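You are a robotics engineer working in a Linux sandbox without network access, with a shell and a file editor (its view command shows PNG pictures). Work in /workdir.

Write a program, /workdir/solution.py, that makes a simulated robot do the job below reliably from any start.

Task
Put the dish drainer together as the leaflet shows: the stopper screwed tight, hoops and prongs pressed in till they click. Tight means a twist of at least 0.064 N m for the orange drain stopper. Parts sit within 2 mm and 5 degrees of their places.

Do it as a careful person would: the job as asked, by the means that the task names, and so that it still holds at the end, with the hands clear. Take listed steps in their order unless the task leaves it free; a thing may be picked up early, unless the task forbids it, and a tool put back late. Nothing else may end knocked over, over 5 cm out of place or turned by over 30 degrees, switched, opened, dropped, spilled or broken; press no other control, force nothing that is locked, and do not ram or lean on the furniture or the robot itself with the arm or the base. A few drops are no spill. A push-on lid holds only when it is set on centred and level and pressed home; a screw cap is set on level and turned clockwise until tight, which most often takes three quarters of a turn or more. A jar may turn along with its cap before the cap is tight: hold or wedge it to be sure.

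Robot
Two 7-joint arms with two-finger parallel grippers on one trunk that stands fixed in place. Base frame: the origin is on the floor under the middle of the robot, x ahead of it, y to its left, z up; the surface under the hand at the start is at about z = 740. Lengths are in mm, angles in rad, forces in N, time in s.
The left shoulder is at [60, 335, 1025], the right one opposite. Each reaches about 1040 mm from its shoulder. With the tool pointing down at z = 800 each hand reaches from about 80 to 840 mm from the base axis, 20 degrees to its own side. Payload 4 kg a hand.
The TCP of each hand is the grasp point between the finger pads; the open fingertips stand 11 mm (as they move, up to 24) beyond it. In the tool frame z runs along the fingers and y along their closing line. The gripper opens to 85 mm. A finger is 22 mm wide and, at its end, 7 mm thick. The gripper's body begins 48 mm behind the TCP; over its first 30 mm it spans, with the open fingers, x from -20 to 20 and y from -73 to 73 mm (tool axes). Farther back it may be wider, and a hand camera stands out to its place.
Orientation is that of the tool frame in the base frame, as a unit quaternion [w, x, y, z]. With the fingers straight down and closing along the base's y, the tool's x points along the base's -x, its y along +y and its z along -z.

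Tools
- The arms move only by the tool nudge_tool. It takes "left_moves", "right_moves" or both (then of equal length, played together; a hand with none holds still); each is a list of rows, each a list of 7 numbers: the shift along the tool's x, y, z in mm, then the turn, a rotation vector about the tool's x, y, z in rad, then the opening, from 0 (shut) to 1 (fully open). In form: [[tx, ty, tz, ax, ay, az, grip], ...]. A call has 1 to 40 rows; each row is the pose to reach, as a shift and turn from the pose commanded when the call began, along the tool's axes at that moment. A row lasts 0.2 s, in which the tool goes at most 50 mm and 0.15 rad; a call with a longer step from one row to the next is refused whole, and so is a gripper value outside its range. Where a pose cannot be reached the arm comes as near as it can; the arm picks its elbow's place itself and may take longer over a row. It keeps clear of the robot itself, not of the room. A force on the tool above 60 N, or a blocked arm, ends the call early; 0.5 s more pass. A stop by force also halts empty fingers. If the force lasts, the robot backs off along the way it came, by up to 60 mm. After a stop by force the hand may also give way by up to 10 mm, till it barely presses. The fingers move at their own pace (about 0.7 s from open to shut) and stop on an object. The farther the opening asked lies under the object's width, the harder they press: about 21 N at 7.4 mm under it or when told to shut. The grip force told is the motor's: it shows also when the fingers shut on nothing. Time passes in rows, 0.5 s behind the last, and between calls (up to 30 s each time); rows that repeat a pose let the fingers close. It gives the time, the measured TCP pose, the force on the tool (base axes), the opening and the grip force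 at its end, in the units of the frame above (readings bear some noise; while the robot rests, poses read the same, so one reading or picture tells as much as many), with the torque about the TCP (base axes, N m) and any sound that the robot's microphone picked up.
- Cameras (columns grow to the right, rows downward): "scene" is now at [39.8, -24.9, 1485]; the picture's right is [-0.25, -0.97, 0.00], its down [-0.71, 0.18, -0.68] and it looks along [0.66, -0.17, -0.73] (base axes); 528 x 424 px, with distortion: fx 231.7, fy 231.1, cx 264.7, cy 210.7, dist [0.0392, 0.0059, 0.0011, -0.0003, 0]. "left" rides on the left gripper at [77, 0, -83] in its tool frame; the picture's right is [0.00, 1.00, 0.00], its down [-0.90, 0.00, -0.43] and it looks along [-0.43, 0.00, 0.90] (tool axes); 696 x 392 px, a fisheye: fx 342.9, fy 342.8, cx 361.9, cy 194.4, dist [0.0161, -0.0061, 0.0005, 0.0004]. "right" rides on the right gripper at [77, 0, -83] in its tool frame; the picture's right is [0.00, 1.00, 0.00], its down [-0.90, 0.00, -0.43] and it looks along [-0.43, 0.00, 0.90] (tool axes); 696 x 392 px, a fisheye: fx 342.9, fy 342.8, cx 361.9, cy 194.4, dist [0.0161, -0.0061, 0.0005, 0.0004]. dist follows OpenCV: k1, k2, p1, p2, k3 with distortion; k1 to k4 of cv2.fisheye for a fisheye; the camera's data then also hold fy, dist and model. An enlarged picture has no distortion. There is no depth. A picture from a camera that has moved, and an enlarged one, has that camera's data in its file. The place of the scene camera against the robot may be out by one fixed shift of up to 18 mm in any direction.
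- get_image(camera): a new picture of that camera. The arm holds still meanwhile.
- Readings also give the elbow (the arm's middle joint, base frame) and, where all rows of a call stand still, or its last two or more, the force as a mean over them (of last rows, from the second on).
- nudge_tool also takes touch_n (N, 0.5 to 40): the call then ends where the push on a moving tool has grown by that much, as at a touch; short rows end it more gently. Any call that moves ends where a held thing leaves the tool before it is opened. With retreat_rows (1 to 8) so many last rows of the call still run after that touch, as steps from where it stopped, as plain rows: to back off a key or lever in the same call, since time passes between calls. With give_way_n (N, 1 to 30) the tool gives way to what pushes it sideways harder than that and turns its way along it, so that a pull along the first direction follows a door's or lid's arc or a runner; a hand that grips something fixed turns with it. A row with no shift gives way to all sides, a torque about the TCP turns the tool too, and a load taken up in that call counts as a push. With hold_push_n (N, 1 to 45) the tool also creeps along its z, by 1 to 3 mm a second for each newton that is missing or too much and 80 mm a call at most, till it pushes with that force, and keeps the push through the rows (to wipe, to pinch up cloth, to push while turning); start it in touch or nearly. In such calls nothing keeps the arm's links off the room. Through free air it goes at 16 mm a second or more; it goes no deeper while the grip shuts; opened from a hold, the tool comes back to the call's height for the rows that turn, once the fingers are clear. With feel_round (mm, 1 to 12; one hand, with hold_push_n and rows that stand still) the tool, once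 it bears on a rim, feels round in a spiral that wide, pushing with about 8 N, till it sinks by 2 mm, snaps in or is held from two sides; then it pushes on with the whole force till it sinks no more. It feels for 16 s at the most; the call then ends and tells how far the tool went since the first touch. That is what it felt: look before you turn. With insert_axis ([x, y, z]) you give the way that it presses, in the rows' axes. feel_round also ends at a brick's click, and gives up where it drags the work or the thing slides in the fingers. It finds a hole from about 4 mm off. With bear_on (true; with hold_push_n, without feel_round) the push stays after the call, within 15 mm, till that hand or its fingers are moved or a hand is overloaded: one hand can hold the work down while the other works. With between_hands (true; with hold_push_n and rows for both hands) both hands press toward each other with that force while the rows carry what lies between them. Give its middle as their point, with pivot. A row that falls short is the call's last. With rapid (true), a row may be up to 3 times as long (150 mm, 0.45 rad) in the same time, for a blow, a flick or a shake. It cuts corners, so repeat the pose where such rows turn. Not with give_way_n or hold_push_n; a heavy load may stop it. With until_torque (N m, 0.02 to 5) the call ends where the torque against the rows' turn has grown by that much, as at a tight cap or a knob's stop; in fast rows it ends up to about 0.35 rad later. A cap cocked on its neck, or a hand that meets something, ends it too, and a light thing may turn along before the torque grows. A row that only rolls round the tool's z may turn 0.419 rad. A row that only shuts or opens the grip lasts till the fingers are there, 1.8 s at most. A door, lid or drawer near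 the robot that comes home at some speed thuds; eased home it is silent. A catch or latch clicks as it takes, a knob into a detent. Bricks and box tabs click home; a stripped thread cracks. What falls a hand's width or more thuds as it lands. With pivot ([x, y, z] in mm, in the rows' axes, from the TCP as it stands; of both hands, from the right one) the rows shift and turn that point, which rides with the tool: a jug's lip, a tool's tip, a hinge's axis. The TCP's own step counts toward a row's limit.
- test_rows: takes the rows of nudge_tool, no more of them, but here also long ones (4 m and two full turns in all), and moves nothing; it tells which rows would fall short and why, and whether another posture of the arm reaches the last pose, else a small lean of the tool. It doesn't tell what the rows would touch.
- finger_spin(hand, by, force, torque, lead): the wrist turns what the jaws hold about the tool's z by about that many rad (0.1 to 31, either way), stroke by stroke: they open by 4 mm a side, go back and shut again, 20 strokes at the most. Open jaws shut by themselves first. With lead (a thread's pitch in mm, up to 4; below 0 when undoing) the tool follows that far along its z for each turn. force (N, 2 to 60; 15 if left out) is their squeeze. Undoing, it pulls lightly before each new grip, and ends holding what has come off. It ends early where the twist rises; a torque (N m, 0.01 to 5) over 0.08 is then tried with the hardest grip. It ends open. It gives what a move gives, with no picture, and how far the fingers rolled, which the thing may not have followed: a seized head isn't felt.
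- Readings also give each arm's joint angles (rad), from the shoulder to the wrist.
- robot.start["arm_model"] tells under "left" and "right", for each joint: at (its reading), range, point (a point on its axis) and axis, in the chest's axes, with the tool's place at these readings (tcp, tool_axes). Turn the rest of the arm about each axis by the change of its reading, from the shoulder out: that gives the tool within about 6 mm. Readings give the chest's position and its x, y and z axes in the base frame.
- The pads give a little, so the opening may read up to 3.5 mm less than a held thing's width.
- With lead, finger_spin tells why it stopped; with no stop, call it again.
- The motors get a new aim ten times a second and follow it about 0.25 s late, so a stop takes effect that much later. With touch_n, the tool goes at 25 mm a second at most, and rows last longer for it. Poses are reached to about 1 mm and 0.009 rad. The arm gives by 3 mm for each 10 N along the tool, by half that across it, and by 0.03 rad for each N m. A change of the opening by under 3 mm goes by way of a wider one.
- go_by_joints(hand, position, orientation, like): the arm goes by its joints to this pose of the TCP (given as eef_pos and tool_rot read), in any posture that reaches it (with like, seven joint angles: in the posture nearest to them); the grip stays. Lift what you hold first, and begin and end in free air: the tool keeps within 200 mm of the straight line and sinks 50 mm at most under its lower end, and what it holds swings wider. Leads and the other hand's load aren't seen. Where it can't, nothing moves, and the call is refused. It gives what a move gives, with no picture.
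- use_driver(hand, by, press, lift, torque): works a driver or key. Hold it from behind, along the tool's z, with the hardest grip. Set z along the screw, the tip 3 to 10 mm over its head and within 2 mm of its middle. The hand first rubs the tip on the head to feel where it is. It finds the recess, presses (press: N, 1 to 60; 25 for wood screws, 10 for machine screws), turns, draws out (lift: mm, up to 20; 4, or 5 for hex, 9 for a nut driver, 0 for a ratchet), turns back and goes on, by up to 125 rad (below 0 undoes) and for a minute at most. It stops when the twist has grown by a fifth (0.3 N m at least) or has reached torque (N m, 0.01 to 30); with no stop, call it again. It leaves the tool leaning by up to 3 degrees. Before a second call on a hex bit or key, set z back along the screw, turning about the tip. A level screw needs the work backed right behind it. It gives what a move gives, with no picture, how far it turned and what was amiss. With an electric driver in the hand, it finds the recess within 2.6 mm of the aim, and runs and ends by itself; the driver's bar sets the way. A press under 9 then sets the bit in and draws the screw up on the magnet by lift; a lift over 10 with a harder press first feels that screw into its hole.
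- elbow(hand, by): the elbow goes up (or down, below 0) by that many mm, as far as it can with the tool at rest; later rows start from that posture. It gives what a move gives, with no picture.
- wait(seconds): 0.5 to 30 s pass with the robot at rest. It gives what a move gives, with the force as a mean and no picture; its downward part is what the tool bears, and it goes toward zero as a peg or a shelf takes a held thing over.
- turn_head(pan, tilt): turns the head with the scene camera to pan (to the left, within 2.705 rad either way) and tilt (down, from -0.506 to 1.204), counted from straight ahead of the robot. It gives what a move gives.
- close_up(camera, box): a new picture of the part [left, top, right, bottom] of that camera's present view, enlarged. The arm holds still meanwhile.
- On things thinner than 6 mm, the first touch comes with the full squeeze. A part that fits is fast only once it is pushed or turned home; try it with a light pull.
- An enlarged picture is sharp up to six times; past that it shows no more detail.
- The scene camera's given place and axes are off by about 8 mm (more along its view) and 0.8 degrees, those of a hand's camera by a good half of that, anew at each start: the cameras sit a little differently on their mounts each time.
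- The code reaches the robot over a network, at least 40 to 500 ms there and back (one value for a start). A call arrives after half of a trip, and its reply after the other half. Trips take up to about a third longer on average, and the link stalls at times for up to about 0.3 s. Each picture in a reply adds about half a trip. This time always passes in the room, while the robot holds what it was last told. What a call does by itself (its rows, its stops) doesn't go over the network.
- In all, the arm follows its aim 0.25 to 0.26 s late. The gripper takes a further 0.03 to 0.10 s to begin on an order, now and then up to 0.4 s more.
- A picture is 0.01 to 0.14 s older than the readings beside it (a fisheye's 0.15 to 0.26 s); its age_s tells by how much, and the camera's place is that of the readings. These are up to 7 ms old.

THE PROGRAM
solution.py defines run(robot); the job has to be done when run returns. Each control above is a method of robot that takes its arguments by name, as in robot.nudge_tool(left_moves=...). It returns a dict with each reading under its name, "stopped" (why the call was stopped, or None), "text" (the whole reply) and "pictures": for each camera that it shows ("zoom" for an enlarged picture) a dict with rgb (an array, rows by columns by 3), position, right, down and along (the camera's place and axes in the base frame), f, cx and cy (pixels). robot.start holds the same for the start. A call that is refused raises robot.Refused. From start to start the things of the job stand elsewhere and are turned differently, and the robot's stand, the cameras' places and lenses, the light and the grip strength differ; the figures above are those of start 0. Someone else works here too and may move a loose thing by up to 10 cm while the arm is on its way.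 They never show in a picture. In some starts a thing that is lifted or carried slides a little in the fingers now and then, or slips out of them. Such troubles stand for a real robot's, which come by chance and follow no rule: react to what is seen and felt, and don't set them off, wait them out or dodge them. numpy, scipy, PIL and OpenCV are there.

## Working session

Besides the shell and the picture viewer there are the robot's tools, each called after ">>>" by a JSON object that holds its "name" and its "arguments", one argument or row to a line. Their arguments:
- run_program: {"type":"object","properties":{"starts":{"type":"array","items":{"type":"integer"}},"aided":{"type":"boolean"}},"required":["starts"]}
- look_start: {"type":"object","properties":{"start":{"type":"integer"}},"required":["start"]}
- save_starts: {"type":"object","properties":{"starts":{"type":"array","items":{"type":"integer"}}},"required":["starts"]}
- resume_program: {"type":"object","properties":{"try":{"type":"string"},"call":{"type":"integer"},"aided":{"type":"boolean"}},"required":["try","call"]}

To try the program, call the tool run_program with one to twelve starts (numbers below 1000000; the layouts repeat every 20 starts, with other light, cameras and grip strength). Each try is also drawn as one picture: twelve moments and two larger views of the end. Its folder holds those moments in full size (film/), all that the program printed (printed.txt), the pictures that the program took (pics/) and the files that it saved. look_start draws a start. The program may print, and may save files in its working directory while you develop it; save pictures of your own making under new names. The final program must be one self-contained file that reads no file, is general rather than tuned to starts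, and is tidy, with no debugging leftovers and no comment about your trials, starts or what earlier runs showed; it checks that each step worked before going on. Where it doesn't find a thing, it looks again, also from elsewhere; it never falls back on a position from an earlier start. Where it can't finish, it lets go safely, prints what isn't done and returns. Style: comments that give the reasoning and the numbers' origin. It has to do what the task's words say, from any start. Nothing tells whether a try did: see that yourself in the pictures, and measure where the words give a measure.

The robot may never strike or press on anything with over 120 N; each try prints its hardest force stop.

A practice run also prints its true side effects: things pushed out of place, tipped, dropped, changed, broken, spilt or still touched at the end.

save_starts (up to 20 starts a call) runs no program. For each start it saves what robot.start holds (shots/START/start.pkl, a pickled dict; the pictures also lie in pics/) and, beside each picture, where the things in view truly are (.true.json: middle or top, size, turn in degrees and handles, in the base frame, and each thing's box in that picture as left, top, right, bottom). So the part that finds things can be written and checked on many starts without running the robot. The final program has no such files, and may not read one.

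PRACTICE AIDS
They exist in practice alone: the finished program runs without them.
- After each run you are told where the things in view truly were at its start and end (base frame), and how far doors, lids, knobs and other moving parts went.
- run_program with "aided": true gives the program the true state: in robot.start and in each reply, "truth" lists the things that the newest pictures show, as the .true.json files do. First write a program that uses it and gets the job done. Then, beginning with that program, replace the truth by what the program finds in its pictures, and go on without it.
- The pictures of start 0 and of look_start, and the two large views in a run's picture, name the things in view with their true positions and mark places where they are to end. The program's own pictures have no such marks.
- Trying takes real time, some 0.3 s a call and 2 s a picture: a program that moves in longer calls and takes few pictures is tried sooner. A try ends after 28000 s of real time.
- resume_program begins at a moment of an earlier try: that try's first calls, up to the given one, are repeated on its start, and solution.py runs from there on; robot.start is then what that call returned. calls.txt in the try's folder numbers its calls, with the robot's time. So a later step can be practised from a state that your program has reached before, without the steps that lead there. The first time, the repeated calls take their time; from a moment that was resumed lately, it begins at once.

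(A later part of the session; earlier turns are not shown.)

```bash
cd /workdir; wc -l dev/p[0-9]_*.py; cat dev/build.sh; cat dev/p1_core.py
```

```text
  246 dev/p1_core.py
  360 dev/p2_vision.py
  180 dev/p3_find.py
  199 dev/p4_arm.py
  204 dev/p5_plan.py
  420 dev/p6_job.py
 1609 total
#!/bin/bash
# build.sh        -> the final program;  build.sh FILE.. -> with dev files appended
cd /workdir/dev; cat p[0-9]_*.py "$@" > ../solution.py; python3 -c "import ast;ast.parse(open('../solution.py').read())" && wc -l ../solution.py
"""Put the dish drainer together in the leaflet's order: stopper, four prongs, six hoops,
cutlery holder, divider.

The right hand does all the work; the left one is parked.  Every thing is a small solid model
that is fitted to the edges in the hand camera's pictures.  The camera is first calibrated on
the drainer base.  Each part is then looked at just before it is gripped, and again, together
with its socket, just before it goes in, so a thing that was moved or that slid in the fingers
is noticed.  Lengths are in mm, angles in rad, forces in N; a pose is a 4 x 4 matrix.
"""
import itertools
import math
from collections import namedtuple

import cv2
import numpy as np
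from scipy.ndimage import label
from scipy.spatial import ConvexHull
from scipy.spatial.transform import Rotation

# ---------------------------------------------------------------------------- poses

X, Y, Z = np.eye(3)
DEG = math.pi / 180


def unit(v):
    v = np.asarray(v, float)
    return v / np.maximum(np.linalg.norm(v, axis=-1, keepdims=True), 1e-9)


def pose(rotation=np.eye(3), position=(0, 0, 0)):
    T = np.eye(4)
    T[:3, :3], T[:3, 3] = rotation, position
    return T


def shift(*v):
    return pose(position=np.ravel(v))


def turn(vector):
    return pose(cv2.Rodrigues(np.asarray(vector, float))[0])


def inv(T):
    return pose(T[:3, :3].T, -T[:3, :3].T @ T[:3, 3])


def apply(T, points):
    return np.asarray(points, float) @ T[:3, :3].T + T[:3, 3]


def rotvec(T):
    return Rotation.from_matrix(T[:3, :3]).as_rotvec()


def angle(a, b):
    return math.acos(np.clip(unit(a) @ unit(b), -1, 1))


def yaw_of(T):
    return math.atan2(T[1, 0], T[0, 0])


def nudged(T, step, centre=(0, 0, 0)):
    """T shifted by step[:3] and turned by step[3:6] about its own point `centre` (outer axes)."""
    c = apply(T, centre)
    return shift(c + step[:3]) @ turn(step[3:6]) @ shift(-c) @ T


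def swing(a, b):
    """The least turn that takes direction a to direction b."""
    axis = np.cross(a, b)
    if np.linalg.norm(axis) < 1e-9:
        axis = np.cross(a, Y if abs(unit(a)[1]) < 0.9 else X)
    return turn(unit(axis) * angle(a, b))


# ---------------------------------------------------------------------------- solid models
# Overall sizes and the details were measured on enlarged pictures of the parts.  A model is a
# union of convex pieces, each given by its corners; z = 0 is the foot of the upright part.

def block(x, y, z):
    return np.array(list(itertools.product(x, y, z)), float)


def circle(radius, z=0.0, n=20):
    a = np.arange(n) * 2 * math.pi / n
    return np.stack([radius * np.cos(a), radius * np.sin(a), np.full(n, float(z))], 1)


def lathe(*profile, at=(0, 0, 0)):
    """A round piece through the (height, radius) pairs."""
    return np.vstack([circle(r, z) for z, r in profile]) + at


def plate(half_thickness, *outline):
    """A flat piece in the x-z plane through the (height, half width) pairs."""
    return np.vstack([block((-w, w), (-half_thickness, half_thickness), (z,)) for z, w in outline])


def hoop_pieces():
    """8 mm wire in the x-z plane: legs 80 apart with collars and pegs, bends of radius 22."""
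    pieces = []
    for side in (-1, 1):
        foot = (40 * side, 0, 0)
        pieces += [lathe((0, 2.7), (0.8, 3.5), (11, 3.5), at=foot),
                   lathe((11, 5.5), (14.6, 5.6), (16, 4.6), at=foot),
                   lathe((16, 4.08), (58, 4.08), at=foot)]
        bend = [apply(shift(18 * side, 0, 58) @ turn(-Y * side * a) @ shift(22 * side, 0, 0),
                      circle(4.08)) for a in np.linspace(0, math.pi / 2, 5)]
        pieces += [np.vstack(pair) for pair in zip(bend, bend[1:])]
    bar = apply(shift(0, 0, 80) @ turn(Y * math.pi / 2), lathe((-18, 4.08), (18, 4.08)))
    return pieces + [bar]


def skin(pieces, spacing, out=0.0):
    """Points about `spacing` apart on the union of the pieces, or `out` mm outside it."""
    hulls = [ConvexHull(p) for p in pieces]
    points = []
    for hull in hulls:
        for corners, plane in zip(hull.points[hull.simplices], hull.equations):
            n = int(np.linalg.norm(corners - corners[[1, 2, 0]], axis=1).max() / spacing) + 1
            w = np.array([(i, j, n - i - j) for i in range(n + 1) for j in range(n + 1 - i)]) / n
            points.append(w @ corners + out * plane[:3])
    points = np.vstack(points)
    points = points[np.unique(np.floor(points / spacing), axis=0, return_index=True)[1]]
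    for hull in hulls:
        height = (points @ hull.equations[:, :3].T + hull.equations[:, 3]).max(1)
        points = points[height > 0.7 * out - 0.3]
    return points


class Model:
    """A rigid thing: its name, the colour class that shows it and its convex pieces."""

    def __init__(self, name, colour, pieces, spacing=3.0, round_=False):
        self.name, self.colour, self.pieces, self.round = name, colour, pieces, round_
        self.corners = np.vstack(pieces)
        self.centre = (self.corners.min(0) + self.corners.max(0)) / 2
        self.radius = np.linalg.norm(self.corners - self.centre, axis=1).max()
        self.skin = skin(pieces, spacing)
        # The turns about z that leave a part as it is.
        self.turns = [turn(Z * a) for a in np.arange(0, 360, 15 if round_ else 180) * DEG]

    def lowest(self, T):
        return apply(T, self.corners)[:, 2].min()

    def alike(self, T, near):
        """Of the poses that are the same as T, the one that is turned least from `near`."""
        M = inv(T) @ near
        a = math.atan2(M[1, 0] - M[0, 1], M[0, 0] + M[1, 1])
        return T @ turn(Z * (a if self.round else round(a / math.pi) * math.pi))

    def apart(self, A, B):
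        """How far any point moves from pose A to pose B."""
        return np.linalg.norm(apply(self.alike(A, B) - B, self.corners), axis=1).max()


Thing = namedtuple('Thing', 'model pose')

STOPPER = Model('stopper', 'orange', [
    lathe((0, 5), (1, 5.9), (10, 5.9)), lathe((10, 11.8), (12, 11.8)),
    lathe((12, 12.55), (27.4, 12.55), (28, 12))], 2.0, True)
PRONG = Model('prong', 'orange', [
    lathe((0, 5), (1, 6), (13, 6)), lathe((13, 8.55), (17, 8.6), (22, 7.2)),
    lathe((22, 7.2), (89, 6.1), (93.5, 4.8), (96, 2.6))], 3.0, True)
HOOP = Model('hoop', 'white', hoop_pieces())
HOLDER = Model('holder', 'white', [block((-24, 24), (-40, 40), (0, 72))], 4.0)
DIVIDER = Model('divider', 'orange', [
    plate(1.2, (0, 18.8), (4, 20.8), (66, 20.8), (70, 14)), plate(1.2, (70, 14), (88, 12))])

# The base, with x along its length and z = 0 on the table; the leaflet's "from above" has the
# hoops on the left, the prongs at the top (+y) and the holder's seat on the right (+x).
FLOOR = 5.0
HOOP_SOCKETS = [(-125.0 + 26 * i, y) for i in range(6) for y in (5.0, -75.0)]
PRONG_SOCKETS = [(x, 65.0) for x in (-111.0, -37.0, 37.0, 111.0)]
DRAIN = (43.0, -45.0)
SEAT = (108.0, -35.0)
HOOP_TOP, PRONG_TOP, DRAIN_TOP, SEAT_TOP = 16.6, 18.6, 17.6, 18.0
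# Each socket: its place, the height of its top, its outer radius and its bore's radius.
SOCKETS = ([(p, HOOP_TOP, 6.65, 3.72) for p in HOOP_SOCKETS]
           + [(p, PRONG_TOP, 9.67, 6.2) for p in PRONG_SOCKETS] + [(DRAIN, DRAIN_TOP, 11.85, 6.45)])
SEAT_INNER, SEAT_OUTER = (24.55, 40.6), (27.65, 43.65)


def walls(centre, inner, outer, top):
    """Four walls round a rectangle."""
    (a, b), (c, d) = inner, outer
    sides = [block((s * a, s * c), (-d, d), (0, top)) for s in (-1, 1)]
    sides += [block((-c, c), (s * b, s * d), (0, top)) for s in (-1, 1)]
    return [side + (*centre, 0) for side in sides]


BASE = Model('base', 'teal', [block((-150, 150), (-100, 100), (0, FLOOR))]
             + walls((0, 0), (146, 96), (150, 100), 22) + walls(SEAT, SEAT_INNER, SEAT_OUTER, SEAT_TOP)
             + [lathe((FLOOR, r), (top, r), at=(*p, 0)) for p, top, r, _ in SOCKETS], 4.0)

# What else stands on the table.  The boards are 9 thick and carry the parts in black stands.
BOARD = 9.0
HOOP_STANDS = [(-105.0 + 42 * i, 36.0) for i in range(6)]
PRONG_STANDS = [(-90.0 + 60 * i, -60.0) for i in range(4)]
DIVIDER_STAND = (-35.0, -60.0)
HOOP_BOARD = Model('hoop board', None, [block((-130, 130), (-95, 95), (0, BOARD))] + [
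    lathe((BOARD, 7), (21, 7), at=(x, y + leg, 0)) for x, y in HOOP_STANDS for leg in (-40, 40)] + [
    lathe((BOARD, 10), (21, 10), at=(*p, 0)) for p in PRONG_STANDS], 5.0)
FITTINGS_BOARD = Model('fittings board', None, [
    block((-80, 80), (-95, 95), (0, BOARD)), block((-26, 26), (-6, 6), (BOARD, 29)) + (*DIVIDER_STAND, 0),
    lathe((BOARD, 11), (18, 11), at=(35, -60, 0))], 5.0)
# Each board, the parts that tell where it is, and their places on it.
BOARDS = [(HOOP_BOARD, HOOP, [shift(*p, BOARD) @ turn(Z * math.pi / 2) for p in HOOP_STANDS]),
          (FITTINGS_BOARD, DIVIDER, [shift(*DIVIDER_STAND, BOARD)])]


# ---------------------------------------------------------------------------- the gripper

FULL_OPENING = 85.0


def fingertip(gap):
    """How far the fingertips stand beyond the TCP: 11 when open, 24 when shut."""
    return 24.0 - 13.0 * (min(max(gap, 0.0), FULL_OPENING) / FULL_OPENING) ** 2.5


def finger_boxes(gap):
    """The pads, their backs and the knuckles, as (x, y, z) ranges in the tool frame."""
    g, tip = gap / 2, fingertip(gap)
    one = [((-11, 11), (g, g + 7), (tip - 38, tip)),
           ((-8, 8), (g + 7, g + 14), (tip - 45, tip - 6.5)),
           ((-19, 19), (g, g + 34), (tip - 60, tip - 39))]
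    return [box for x, y, z in one for box in ((x, y, z), (x, (-y[1], -y[0]), z))]


def hand_boxes(gap):
    """The whole hand as boxes, measured on side views of it."""
    w = 58 + 0.22 * gap
    return np.array(finger_boxes(gap) + [
        ((-20, 20), (-w, w), (-100, -48)),           # palm and linkage
        ((-39, 39), (-39, 39), (-150, -97)),         # motor housing
        ((-48, 48), (-55, 55), (-360, -150)),        # wrist
        ((38, 100), (-14, 14), (-126, -84)),         # camera on its stalk
        ((-56, -30), (-25, 25), (-123, -84)),        # box opposite the camera
        ((30, 81), (-48, 48), (-172, -135))], float)  # the wrist's sensor head


HAND_CORNERS = np.vstack([block(*box) for gap in (0, FULL_OPENING) for box in hand_boxes(gap)])
```

```bash
cd /workdir; cat dev/p2_vision.py
```

```text
# ---------------------------------------------------------------------------- pictures

# The hand camera in the tool frame, from the task's data: 25.5 degrees toward the fingers.
MOUNT = shift(77, 0, -83) @ turn(-Y * math.atan2(0.43, 0.90)) @ turn(Z * math.pi / 2)
WOOD = np.array([1.0, 0.76, 0.53])      # the table's colour, to which each picture is balanced


class Shot:
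    """One picture of the hand camera, with the camera's data and the fingers' gap."""

    def __init__(self, picture, gap, lens=np.eye(4), tint=1.0):
        self.rgb = np.asarray(picture['rgb'], np.float32)
        self.height, self.width = self.rgb.shape[:2]
        axes = np.stack([picture['right'], picture['down'], picture['along']], 1)
        self.given = pose(Rotation.from_matrix(axes).as_matrix(), picture['position'])
        self.tool, self.gap = self.given @ inv(MOUNT), gap
        self.f = np.array([picture['f'], picture.get('fy', picture['f'])], float)
        self.fisheye = picture['dist'] if picture.get('model') == 'fisheye' else None
        # A fisheye picture's centre is counted from the first pixel's corner, not its middle.
        self.middle = np.array([picture['cx'], picture['cy']]) - 0.5 * (self.fisheye is not None)
        self.corrected(lens, tint)

    def corrected(self, lens, tint):
        """lens: the camera's true pose in its given frame.  tint: gains for red, green and blue."""
        self.frame, self.tint, self.maps = self.given @ lens, tint, {}
        return self

    def pixels(self, c):
        """Pixels of points given in the camera's frame."""
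        q = c[..., :2] / np.maximum(c[..., 2:], 1e-3)
        if self.fisheye is not None:
            r = np.linalg.norm(q, axis=-1, keepdims=True) + 1e-9
            t = np.arctan(r)
            q = q / r * t * np.polyval([*self.fisheye[::-1], 1], t * t)
        return q * self.f + self.middle

    def project(self, points):
        return self.pixels(apply(inv(self.frame), points))

    def within(self, uv, margin=0.0):
        return ((uv >= margin) & (uv <= np.array([self.width, self.height]) - 1 - margin)).all(-1)

    def pick(self, image, uv):
        """The nearest pixels of an image that has this picture's size."""
        u = np.clip(uv[..., 0] + 0.5, 0, self.width - 1).astype(int)
        v = np.clip(uv[..., 1] + 0.5, 0, self.height - 1).astype(int)
        return image[v, u]

    def paint(self, depth, pieces):
        """Draw convex pieces (base frame) into a depth picture."""
        to_camera = inv(self.frame)
        for c in sorted((apply(to_camera, p) for p in pieces), key=lambda c: -c[:, 2].mean()):
            if c[:, 2].min() > 10:
                outline = cv2.convexHull(np.clip(self.pixels(c), -9999, 9999).round().astype(np.int32))
                cv2.fillConvexPoly(depth, outline, float(c[:, 2].mean()))
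        return depth

    def cover(self, things=()):
        """Depth picture of what may hide other things: the fingers and the given (model, pose)s."""
        if 'fingers' not in self.maps:
            depth = np.full((self.height, self.width), 1e6, np.float32)
            self.paint(depth, [apply(self.tool, block(*box)) for box in hand_boxes(self.gap)[:7]])
            self.maps['fingers'] = cv2.erode(depth, np.ones((9, 9), np.uint8))
        pieces = [apply(T, p) for model, T in things for p in model.pieces]
        if not pieces:
            return self.maps['fingers']
        others = self.paint(np.full_like(self.maps['fingers'], 1e6), pieces)
        return np.minimum(self.maps['fingers'], cv2.erode(others, np.ones((5, 5), np.uint8)))

    def smooth(self):
        if 'smooth' not in self.maps:
            self.maps['smooth'] = cv2.GaussianBlur(self.rgb, (0, 0), 0.8)
        return self.maps['smooth']

    def colour(self, name):
        """How much each pixel looks like the colour class, from 0 to 1."""
        if name not in self.maps:
            self.maps[name] = colour_class(self.smooth() * self.tint, name).astype(np.float32)
        return self.maps[name]

    def plan_view(self, image, corner, size, z, step, things=()):
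        """An image of this picture's size seen from above on the level z; also where it is valid."""
        xs, ys = (corner[k] + step * np.arange(int(size[k] / step)) for k in (0, 1))
        c = apply(inv(self.frame), np.stack(np.broadcast_arrays(xs[:, None], ys[None], z), -1))
        uv = self.pixels(c)
        valid = (c[..., 2] > 30) & self.within(uv) & (self.pick(self.cover(things), uv) > 1e5)
        return self.pick(image, uv), valid


def ramp(x, low, high):
    return np.clip((x - low) / (high - low), 0, 1)


def colour_class(rgb, name):
    """Green and blue over red tell the things apart at any brightness.  They are about 0.5 and
    0.2 on the orange parts, 0.94 and 0.87 on the white ones, and both over 1.1 on the base."""
    r, g, b = np.moveaxis(rgb + 4.0, -1, 0)
    if name == 'teal':      # blue over green: the cloth has less, the tub more
        return ramp(g / r, 1.05, 1.2) * ramp(b / g, 0.68, 0.78) * ramp(b / g, 1.25, 1.15)
    if name == 'orange':
        return ramp(g / r, 0.69, 0.61) * ramp(r - b, 12, 28)
    if name == 'wood':
        return ramp(g / r, 0.6, 0.66) * ramp(b / r, 0.78, 0.7) * ramp(g, 40, 60)
    if name == 'black':
        return ramp(np.maximum(r, g), 100, 70) * ramp(g / r, 1.25, 1.1)
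    return ramp(b / r, 0.62, 0.74) * ramp(g / r, 1.12, 1.05) * ramp(g, 40, 70)


def tint_of(shots, table):
    """The gains that give the middle of the table its usual colour in this light."""
    views = [s.plan_view(s.smooth(), (300, -600), (400, 800), table, 5.0) for s in shots]
    rgb = np.vstack([image[valid] for image, valid in views])
    rgb = rgb[colour_class(rgb, 'wood') > 0.1] + 4.0
    return WOOD / np.median(rgb / rgb[:, :1], 0) if len(rgb) > 100 else 1.0


# ---------------------------------------------------------------------------- edge fitting
# An edge list holds points in the model's frame, the edge's normal in the picture, and a cue:
# OUTLINE (the model's colour ends along the normal) or RISE (it gets brighter along the normal).

OUTLINE, RISE = 0, 1


def outline_edges(model, shot, M):
    """Points on the model's silhouette; M is its pose in the camera's frame."""
    hulls, found = [], []
    for piece in model.pieces:
        c = apply(M, piece)
        if c[:, 2].min() < 10:
            continue
        q = c[:, :2] / c[:, 2:]
        order = cv2.convexHull(q.astype(np.float32), returnPoints=False)[:, 0]
        a, b = q[order], q[np.roll(order, -1)]
        normal = unit((b - a) @ [[0, -1], [1, 0]])
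        normal *= np.sign(((a - a.mean(0)) * normal).sum())
        hulls.append((normal, (normal * a).sum(1)))
        # Spread the points evenly round the outline, about 7 pixels apart.
        ends = np.r_[0, np.cumsum(np.linalg.norm(b - a, axis=1))]
        s = np.linspace(0, ends[-1], int(np.clip(ends[-1] * shot.f[0] / 7, 6, 240)), endpoint=False)
        s += ends[-1] / len(s) / 2
        k = np.clip(np.searchsorted(ends, s) - 1, 0, len(a) - 1)
        t = ((s - ends[k]) / np.maximum(np.diff(ends)[k], 1e-12))[:, None]
        p0, p1 = piece[order][k], piece[np.roll(order, -1)][k]
        found.append((p0 + t * (p1 - p0), p1 - p0, normal[k]))
    if not found:
        return np.zeros((0, 3)), np.zeros((0, 2)), np.zeros(0, int)
    points, tangents, outward = (np.vstack(part) for part in zip(*found))
    c = apply(M, points)
    beyond = c[:, :2] / c[:, 2:] + outward * 1.5 / shot.f[0]
    free = np.all([(beyond @ n.T - d).max(1) > 0 for n, d in hulls], 0)
    normals = picture_normals(shot, M, points, tangents)
    normals *= np.sign((normals * outward).sum(1))[:, None]
    return points[free], normals[free], np.full(free.sum(), OUTLINE)


def picture_normals(shot, M, points, tangents):
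    along = shot.pixels(apply(M, points + 0.1 * unit(tangents))) - shot.pixels(apply(M, points))
    return unit(along @ [[0, -1], [1, 0]])


def wall_edges(shot, M, points, facing, up):
    """Upper (up = 1) or lower (-1) edges of upright walls that face the camera.

    Lit from above, a wall is darker than the level surfaces that it meets."""
    sight = unit(inv(M)[:3, 3] - points)
    seen = (sight * facing).sum(1) > 0.1
    points, facing, up = points[seen], facing[seen], up[seen]
    normals = picture_normals(shot, M, points, np.cross(Z, facing))
    away = shot.pixels(apply(M, points + 0.1 * up[:, None] * Z)) - shot.pixels(apply(M, points))
    return points, normals * np.sign((normals * away).sum(1))[:, None], np.full(len(points), RISE)


def rectangle(centre, half, z, spacing):
    """Points along a level rectangle, with the outward direction at each."""
    rows = []
    for k, side in itertools.product((0, 1), (-1, 1)):
        for t in np.arange(-half[1 - k] + 3, half[1 - k] - 2.9, spacing):
            p, n = np.zeros(3), np.zeros(3)
            p[k], p[1 - k], n[k] = side * half[k], t, side
            rows.append(np.r_[p + (*centre, z), n])
    return np.array(rows)


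def base_walls():
    """Rows of (point, the way its wall faces, upper or lower) for the base's sharp edges.

    Bores and the seat have a lead-in of 1.5 to 2 mm; the outer edges are rounded by 1 mm."""
    rows = []
    for place, top, outer, bore in SOCKETS:
        out = circle(1.0, n=28)
        rows += [np.c_[out * bore + (*place, top - 1.5), -out, np.ones(28)],
                 np.c_[out * (outer - 0.3) + (*place, top - 1), out, np.ones(28)],
                 np.c_[out * outer + (*place, FLOOR), out, -np.ones(28)]]
    for half, facing, z, up in ((SEAT_INNER, -1, SEAT_TOP - 1.9, 1), (SEAT_INNER, -1, FLOOR, -1),
                                (SEAT_OUTER, 1, SEAT_TOP - 0.8, 1), (SEAT_OUTER, 1, FLOOR, -1)):
        r = rectangle(SEAT, half, z, 3.0)
        rows.append(np.c_[r[:, :3], facing * r[:, 3:], np.full(len(r), up)])
    return np.vstack(rows)


BASE_WALLS = base_walls()
HOLDER_RIM = rectangle((0, 0), (21.5, 37.5), 71.6, 2.0)
BASE_OUTLINE = Model('base', 'teal', [np.vstack([
    lathe((1, 11), (9, 16), (21.7, 17.7), at=(x, y, 0)) for x in (-132, 132) for y in (-82, 82)])], 30.0)


def edges_of(model, shot, M):
    if model is BASE:
        return wall_edges(shot, M, BASE_WALLS[:, :3], BASE_WALLS[:, 3:6], BASE_WALLS[:, 6])
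    edges = outline_edges(model, shot, M)
    if model is HOLDER:     # its bright rim against the shaded inside
        rim = wall_edges(shot, M, HOLDER_RIM[:, :3], -HOLDER_RIM[:, 3:], np.ones(len(HOLDER_RIM)))
        edges = tuple(np.concatenate(pair) for pair in zip(edges, rim))
    return edges


def seek_edges(model, shot, M, reach, cover):
    """Search up to `reach` mm across each of the model's edges for that edge in the picture.

    Returns the points, their normals, the pixels found, mm per pixel, and which were found."""
    points, normals, cue = edges_of(model, shot, M)
    c = apply(M, points)
    uv = shot.pixels(c)
    keep = (c[:, 2] > 20) & shot.within(uv, 4) & (shot.pick(cover, uv) > c[:, 2] + 3)
    if model.colour != 'teal':      # a foot in a black stand shows no edge
        keep &= shot.pick(shot.colour('black'), uv - 2 * normals) < 0.5
    points, normals, cue, uv = points[keep], normals[keep], cue[keep], uv[keep]
    scale = c[keep, 2] / shot.f[0]
    if not len(points):
        return points, normals, uv, scale, np.zeros(0, bool)
    half = int(np.clip(reach / np.median(scale), 2, 60))
    steps = np.arange(-half - 4, half + 5)
    line = uv[:, None] + steps[None, :, None] * normals[:, None]
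    along = (normals @ [[0, -1], [1, 0]])[:, None]

    def sample(image):
        return sum(cv2.remap(image, (line + k * along).astype(np.float32), None, cv2.INTER_LINEAR,
                             borderMode=cv2.BORDER_REPLICATE) for k in (-1.5, 0, 1.5)) / 3

    rgb = sample(shot.smooth())
    change = (rgb[:, 2:] - rgb[:, :-2])[:, 2:-2]
    level = rgb.mean(2)[:, 3:-3] + 40
    strength = np.where((cue == RISE)[:, None], change.sum(2) / math.sqrt(3),
                        np.linalg.norm(change, axis=2)) / level
    mine = sample(shot.colour(model.colour))
    trust = np.where((cue == RISE)[:, None], 1.0, np.clip(mine[:, :-6] - 0.8 * mine[:, 6:], 0.03, 1))
    inner = strength[:, 1:-1]
    peak = (inner >= strength[:, :-2]) & (inner >= strength[:, 2:])
    nearness = np.exp(-0.7 * (steps[4:-4] / half) ** 2)
    score = np.sqrt(np.maximum(inner, 0)) * peak * trust[:, 1:-1] * nearness
    best, rows = score.argmax(1), np.arange(len(points))
    left, mid, right = (strength[rows, best + k] for k in range(3))
    offset = best - half + np.clip(0.5 * (left - right) / np.minimum(left - 2 * mid + right, -1e-6), -1, 1)
    found = (mid > 0.04) & (score[rows, best] > 0.03)
    return points, normals, uv + offset[:, None] * normals, scale, found


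def fit_edges(model, shots, places, sigma, reaches, covers):
    """Least squares on the edges, searching ever closer.

    places(x) gives the model's pose in each camera for the parameters x, which start at 0 and
    are expected within sigma.  Returns x and, for each shot, (edges that agree, edges in view)."""
    sigma = np.asarray(sigma, float)
    x = np.zeros(len(sigma))
    for reach in reaches:
        seen = [seek_edges(model, shot, M, reach, cover) for shot, M, cover in zip(shots, places(x), covers)]
        found = np.concatenate([s[4] for s in seen])
        scale = np.concatenate([s[3] for s in seen])

        def misses(x):
            return np.concatenate([((shot.pixels(apply(M, p)) - uv) * n).sum(1) * mm
                                   for shot, M, (p, n, uv, mm, _) in zip(shots, places(x), seen)])

        r = misses(x)
        slope = np.stack([(misses(x + d) - r) / 1e-3 for d in np.diag(sigma * 1e-3)], 1)
        step = np.zeros(len(x))
        for width in (0.6, 0.4, 0.25, 0.2, 0.2):
            spread = np.maximum(width * reach, 0.6 * scale)
            # Neighbouring points share their errors: eight of them count as one measurement.
            w = found / (1 + ((r + slope @ step) / spread) ** 2) ** 2 / spread ** 2 / 8
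            step = -np.linalg.solve((slope.T * w) @ slope + np.eye(len(x)), (slope.T * w) @ r + x / sigma)
        x = x + step * sigma
    agree = found & (np.abs(misses(x)) < np.maximum(0.45, 1.1 * scale))
    parts = np.split(agree, np.cumsum([len(s[0]) for s in seen])[:-1])
    return x, np.array([(part.sum(), len(part)) for part in parts])


def refine(model, T, shots, sigma, reaches, others=(), axes=np.eye(4), centre=None):
    """Fit a pose near T.  sigma: three shifts and three turns, along the axes of `axes`.

    Returns the pose and the share of the edges in view that agree with it."""
    centre = model.centre if centre is None else centre

    def placed(x):
        return axes @ nudged(inv(axes) @ T, x, centre)

    views = [inv(s.frame) for s in shots]

    def places(x):
        P = placed(x)
        return [V @ P for V in views]

    x, counts = fit_edges(model, shots, places, sigma, reaches, [s.cover(others) for s in shots])
    agree, total = counts.sum(0)
    return placed(x), agree / max(total, 25)


# ---------------------------------------------------------------------------- finding the base

def base_candidates(shots, table):
    """Places of teal patches that could be the base, the likeliest first."""
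    corner, step = np.array([100.0, -900.0]), 4.0
    views = [s.plan_view(s.colour('teal'), corner, (900, 1500), table + 15, step) for s in shots]
    teal = sum(v * valid for v, valid in views) / np.maximum(sum(valid for _, valid in views), 1)
    mask = cv2.morphologyEx((teal > 0.55).astype(np.uint8), cv2.MORPH_CLOSE, np.ones((3, 3)))
    ranked = []
    for patch in cv2.findContours(mask, cv2.RETR_EXTERNAL, cv2.CHAIN_APPROX_SIMPLE)[0]:
        box = corner + step * cv2.boxPoints(cv2.minAreaRect(patch))[:, ::-1]
        short, long = sorted((box[1] - box[0], box[2] - box[1]), key=np.linalg.norm)
        miss = abs(np.linalg.norm(long) - 305) + abs(np.linalg.norm(short) - 205)
        if miss < 260:
            ranked.append((miss, shift(*box.mean(0), table) @ turn(Z * math.atan2(long[1], long[0]))))
    return [T for _, T in sorted(ranked, key=lambda c: c[0])]


FLAT = 1e-4     # the sigma of a turn or shift that is ruled out


def fit_base(T, shot, others=()):
    """From a rough pose: the outline first, then the sockets, which tell its two ends apart."""
    level = (20, 20, 3, FLAT, FLAT, 0.2)
    T, _ = refine(BASE_OUTLINE, T, [shot], level, (20, 10, 5, 3), others)
    return max((refine(BASE, T @ turn(Z * a), [shot], (5, 5, 3, FLAT, FLAT, 0.03), (5, 3, 2, 1, 1), others)
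                for a in (0, math.pi)), key=lambda fit: fit[1])


def calibrate(T, shots):
    """The camera's true place on its mount, and the base's pose, from views all round it.

    The task gives the mount's error as some 5 mm and half a degree.  Also returns, for each
    view, the share of the base's edges that agree."""
    covers = [s.cover() for s in shots]

    def fit(model, lens, T, spread, reaches):
        def both(x):
            return nudged(lens, x), nudged(T, np.r_[x[6:9], 0, 0, x[9]])

        def places(x):
            L, B = both(x)
            return [inv(s.given @ L) @ B for s in shots]

        sigma = (4, 4, 6, 0.01, 0.01, 0.01, spread, spread, 2, spread / 150)
        x, counts = fit_edges(model, shots, places, sigma, reaches, covers)
        return (*both(x), counts[:, 0] / np.maximum(counts[:, 1], 25))

    lens, T, _ = fit(BASE_OUTLINE, np.eye(4), T, 20, (25, 15, 8, 4, 2))
    return max((fit(BASE, lens, T @ turn(Z * a), 4, (3, 2, 1.2, 0.8, 0.8)) for a in (0, math.pi)),
               key=lambda result: result[2].mean())
```

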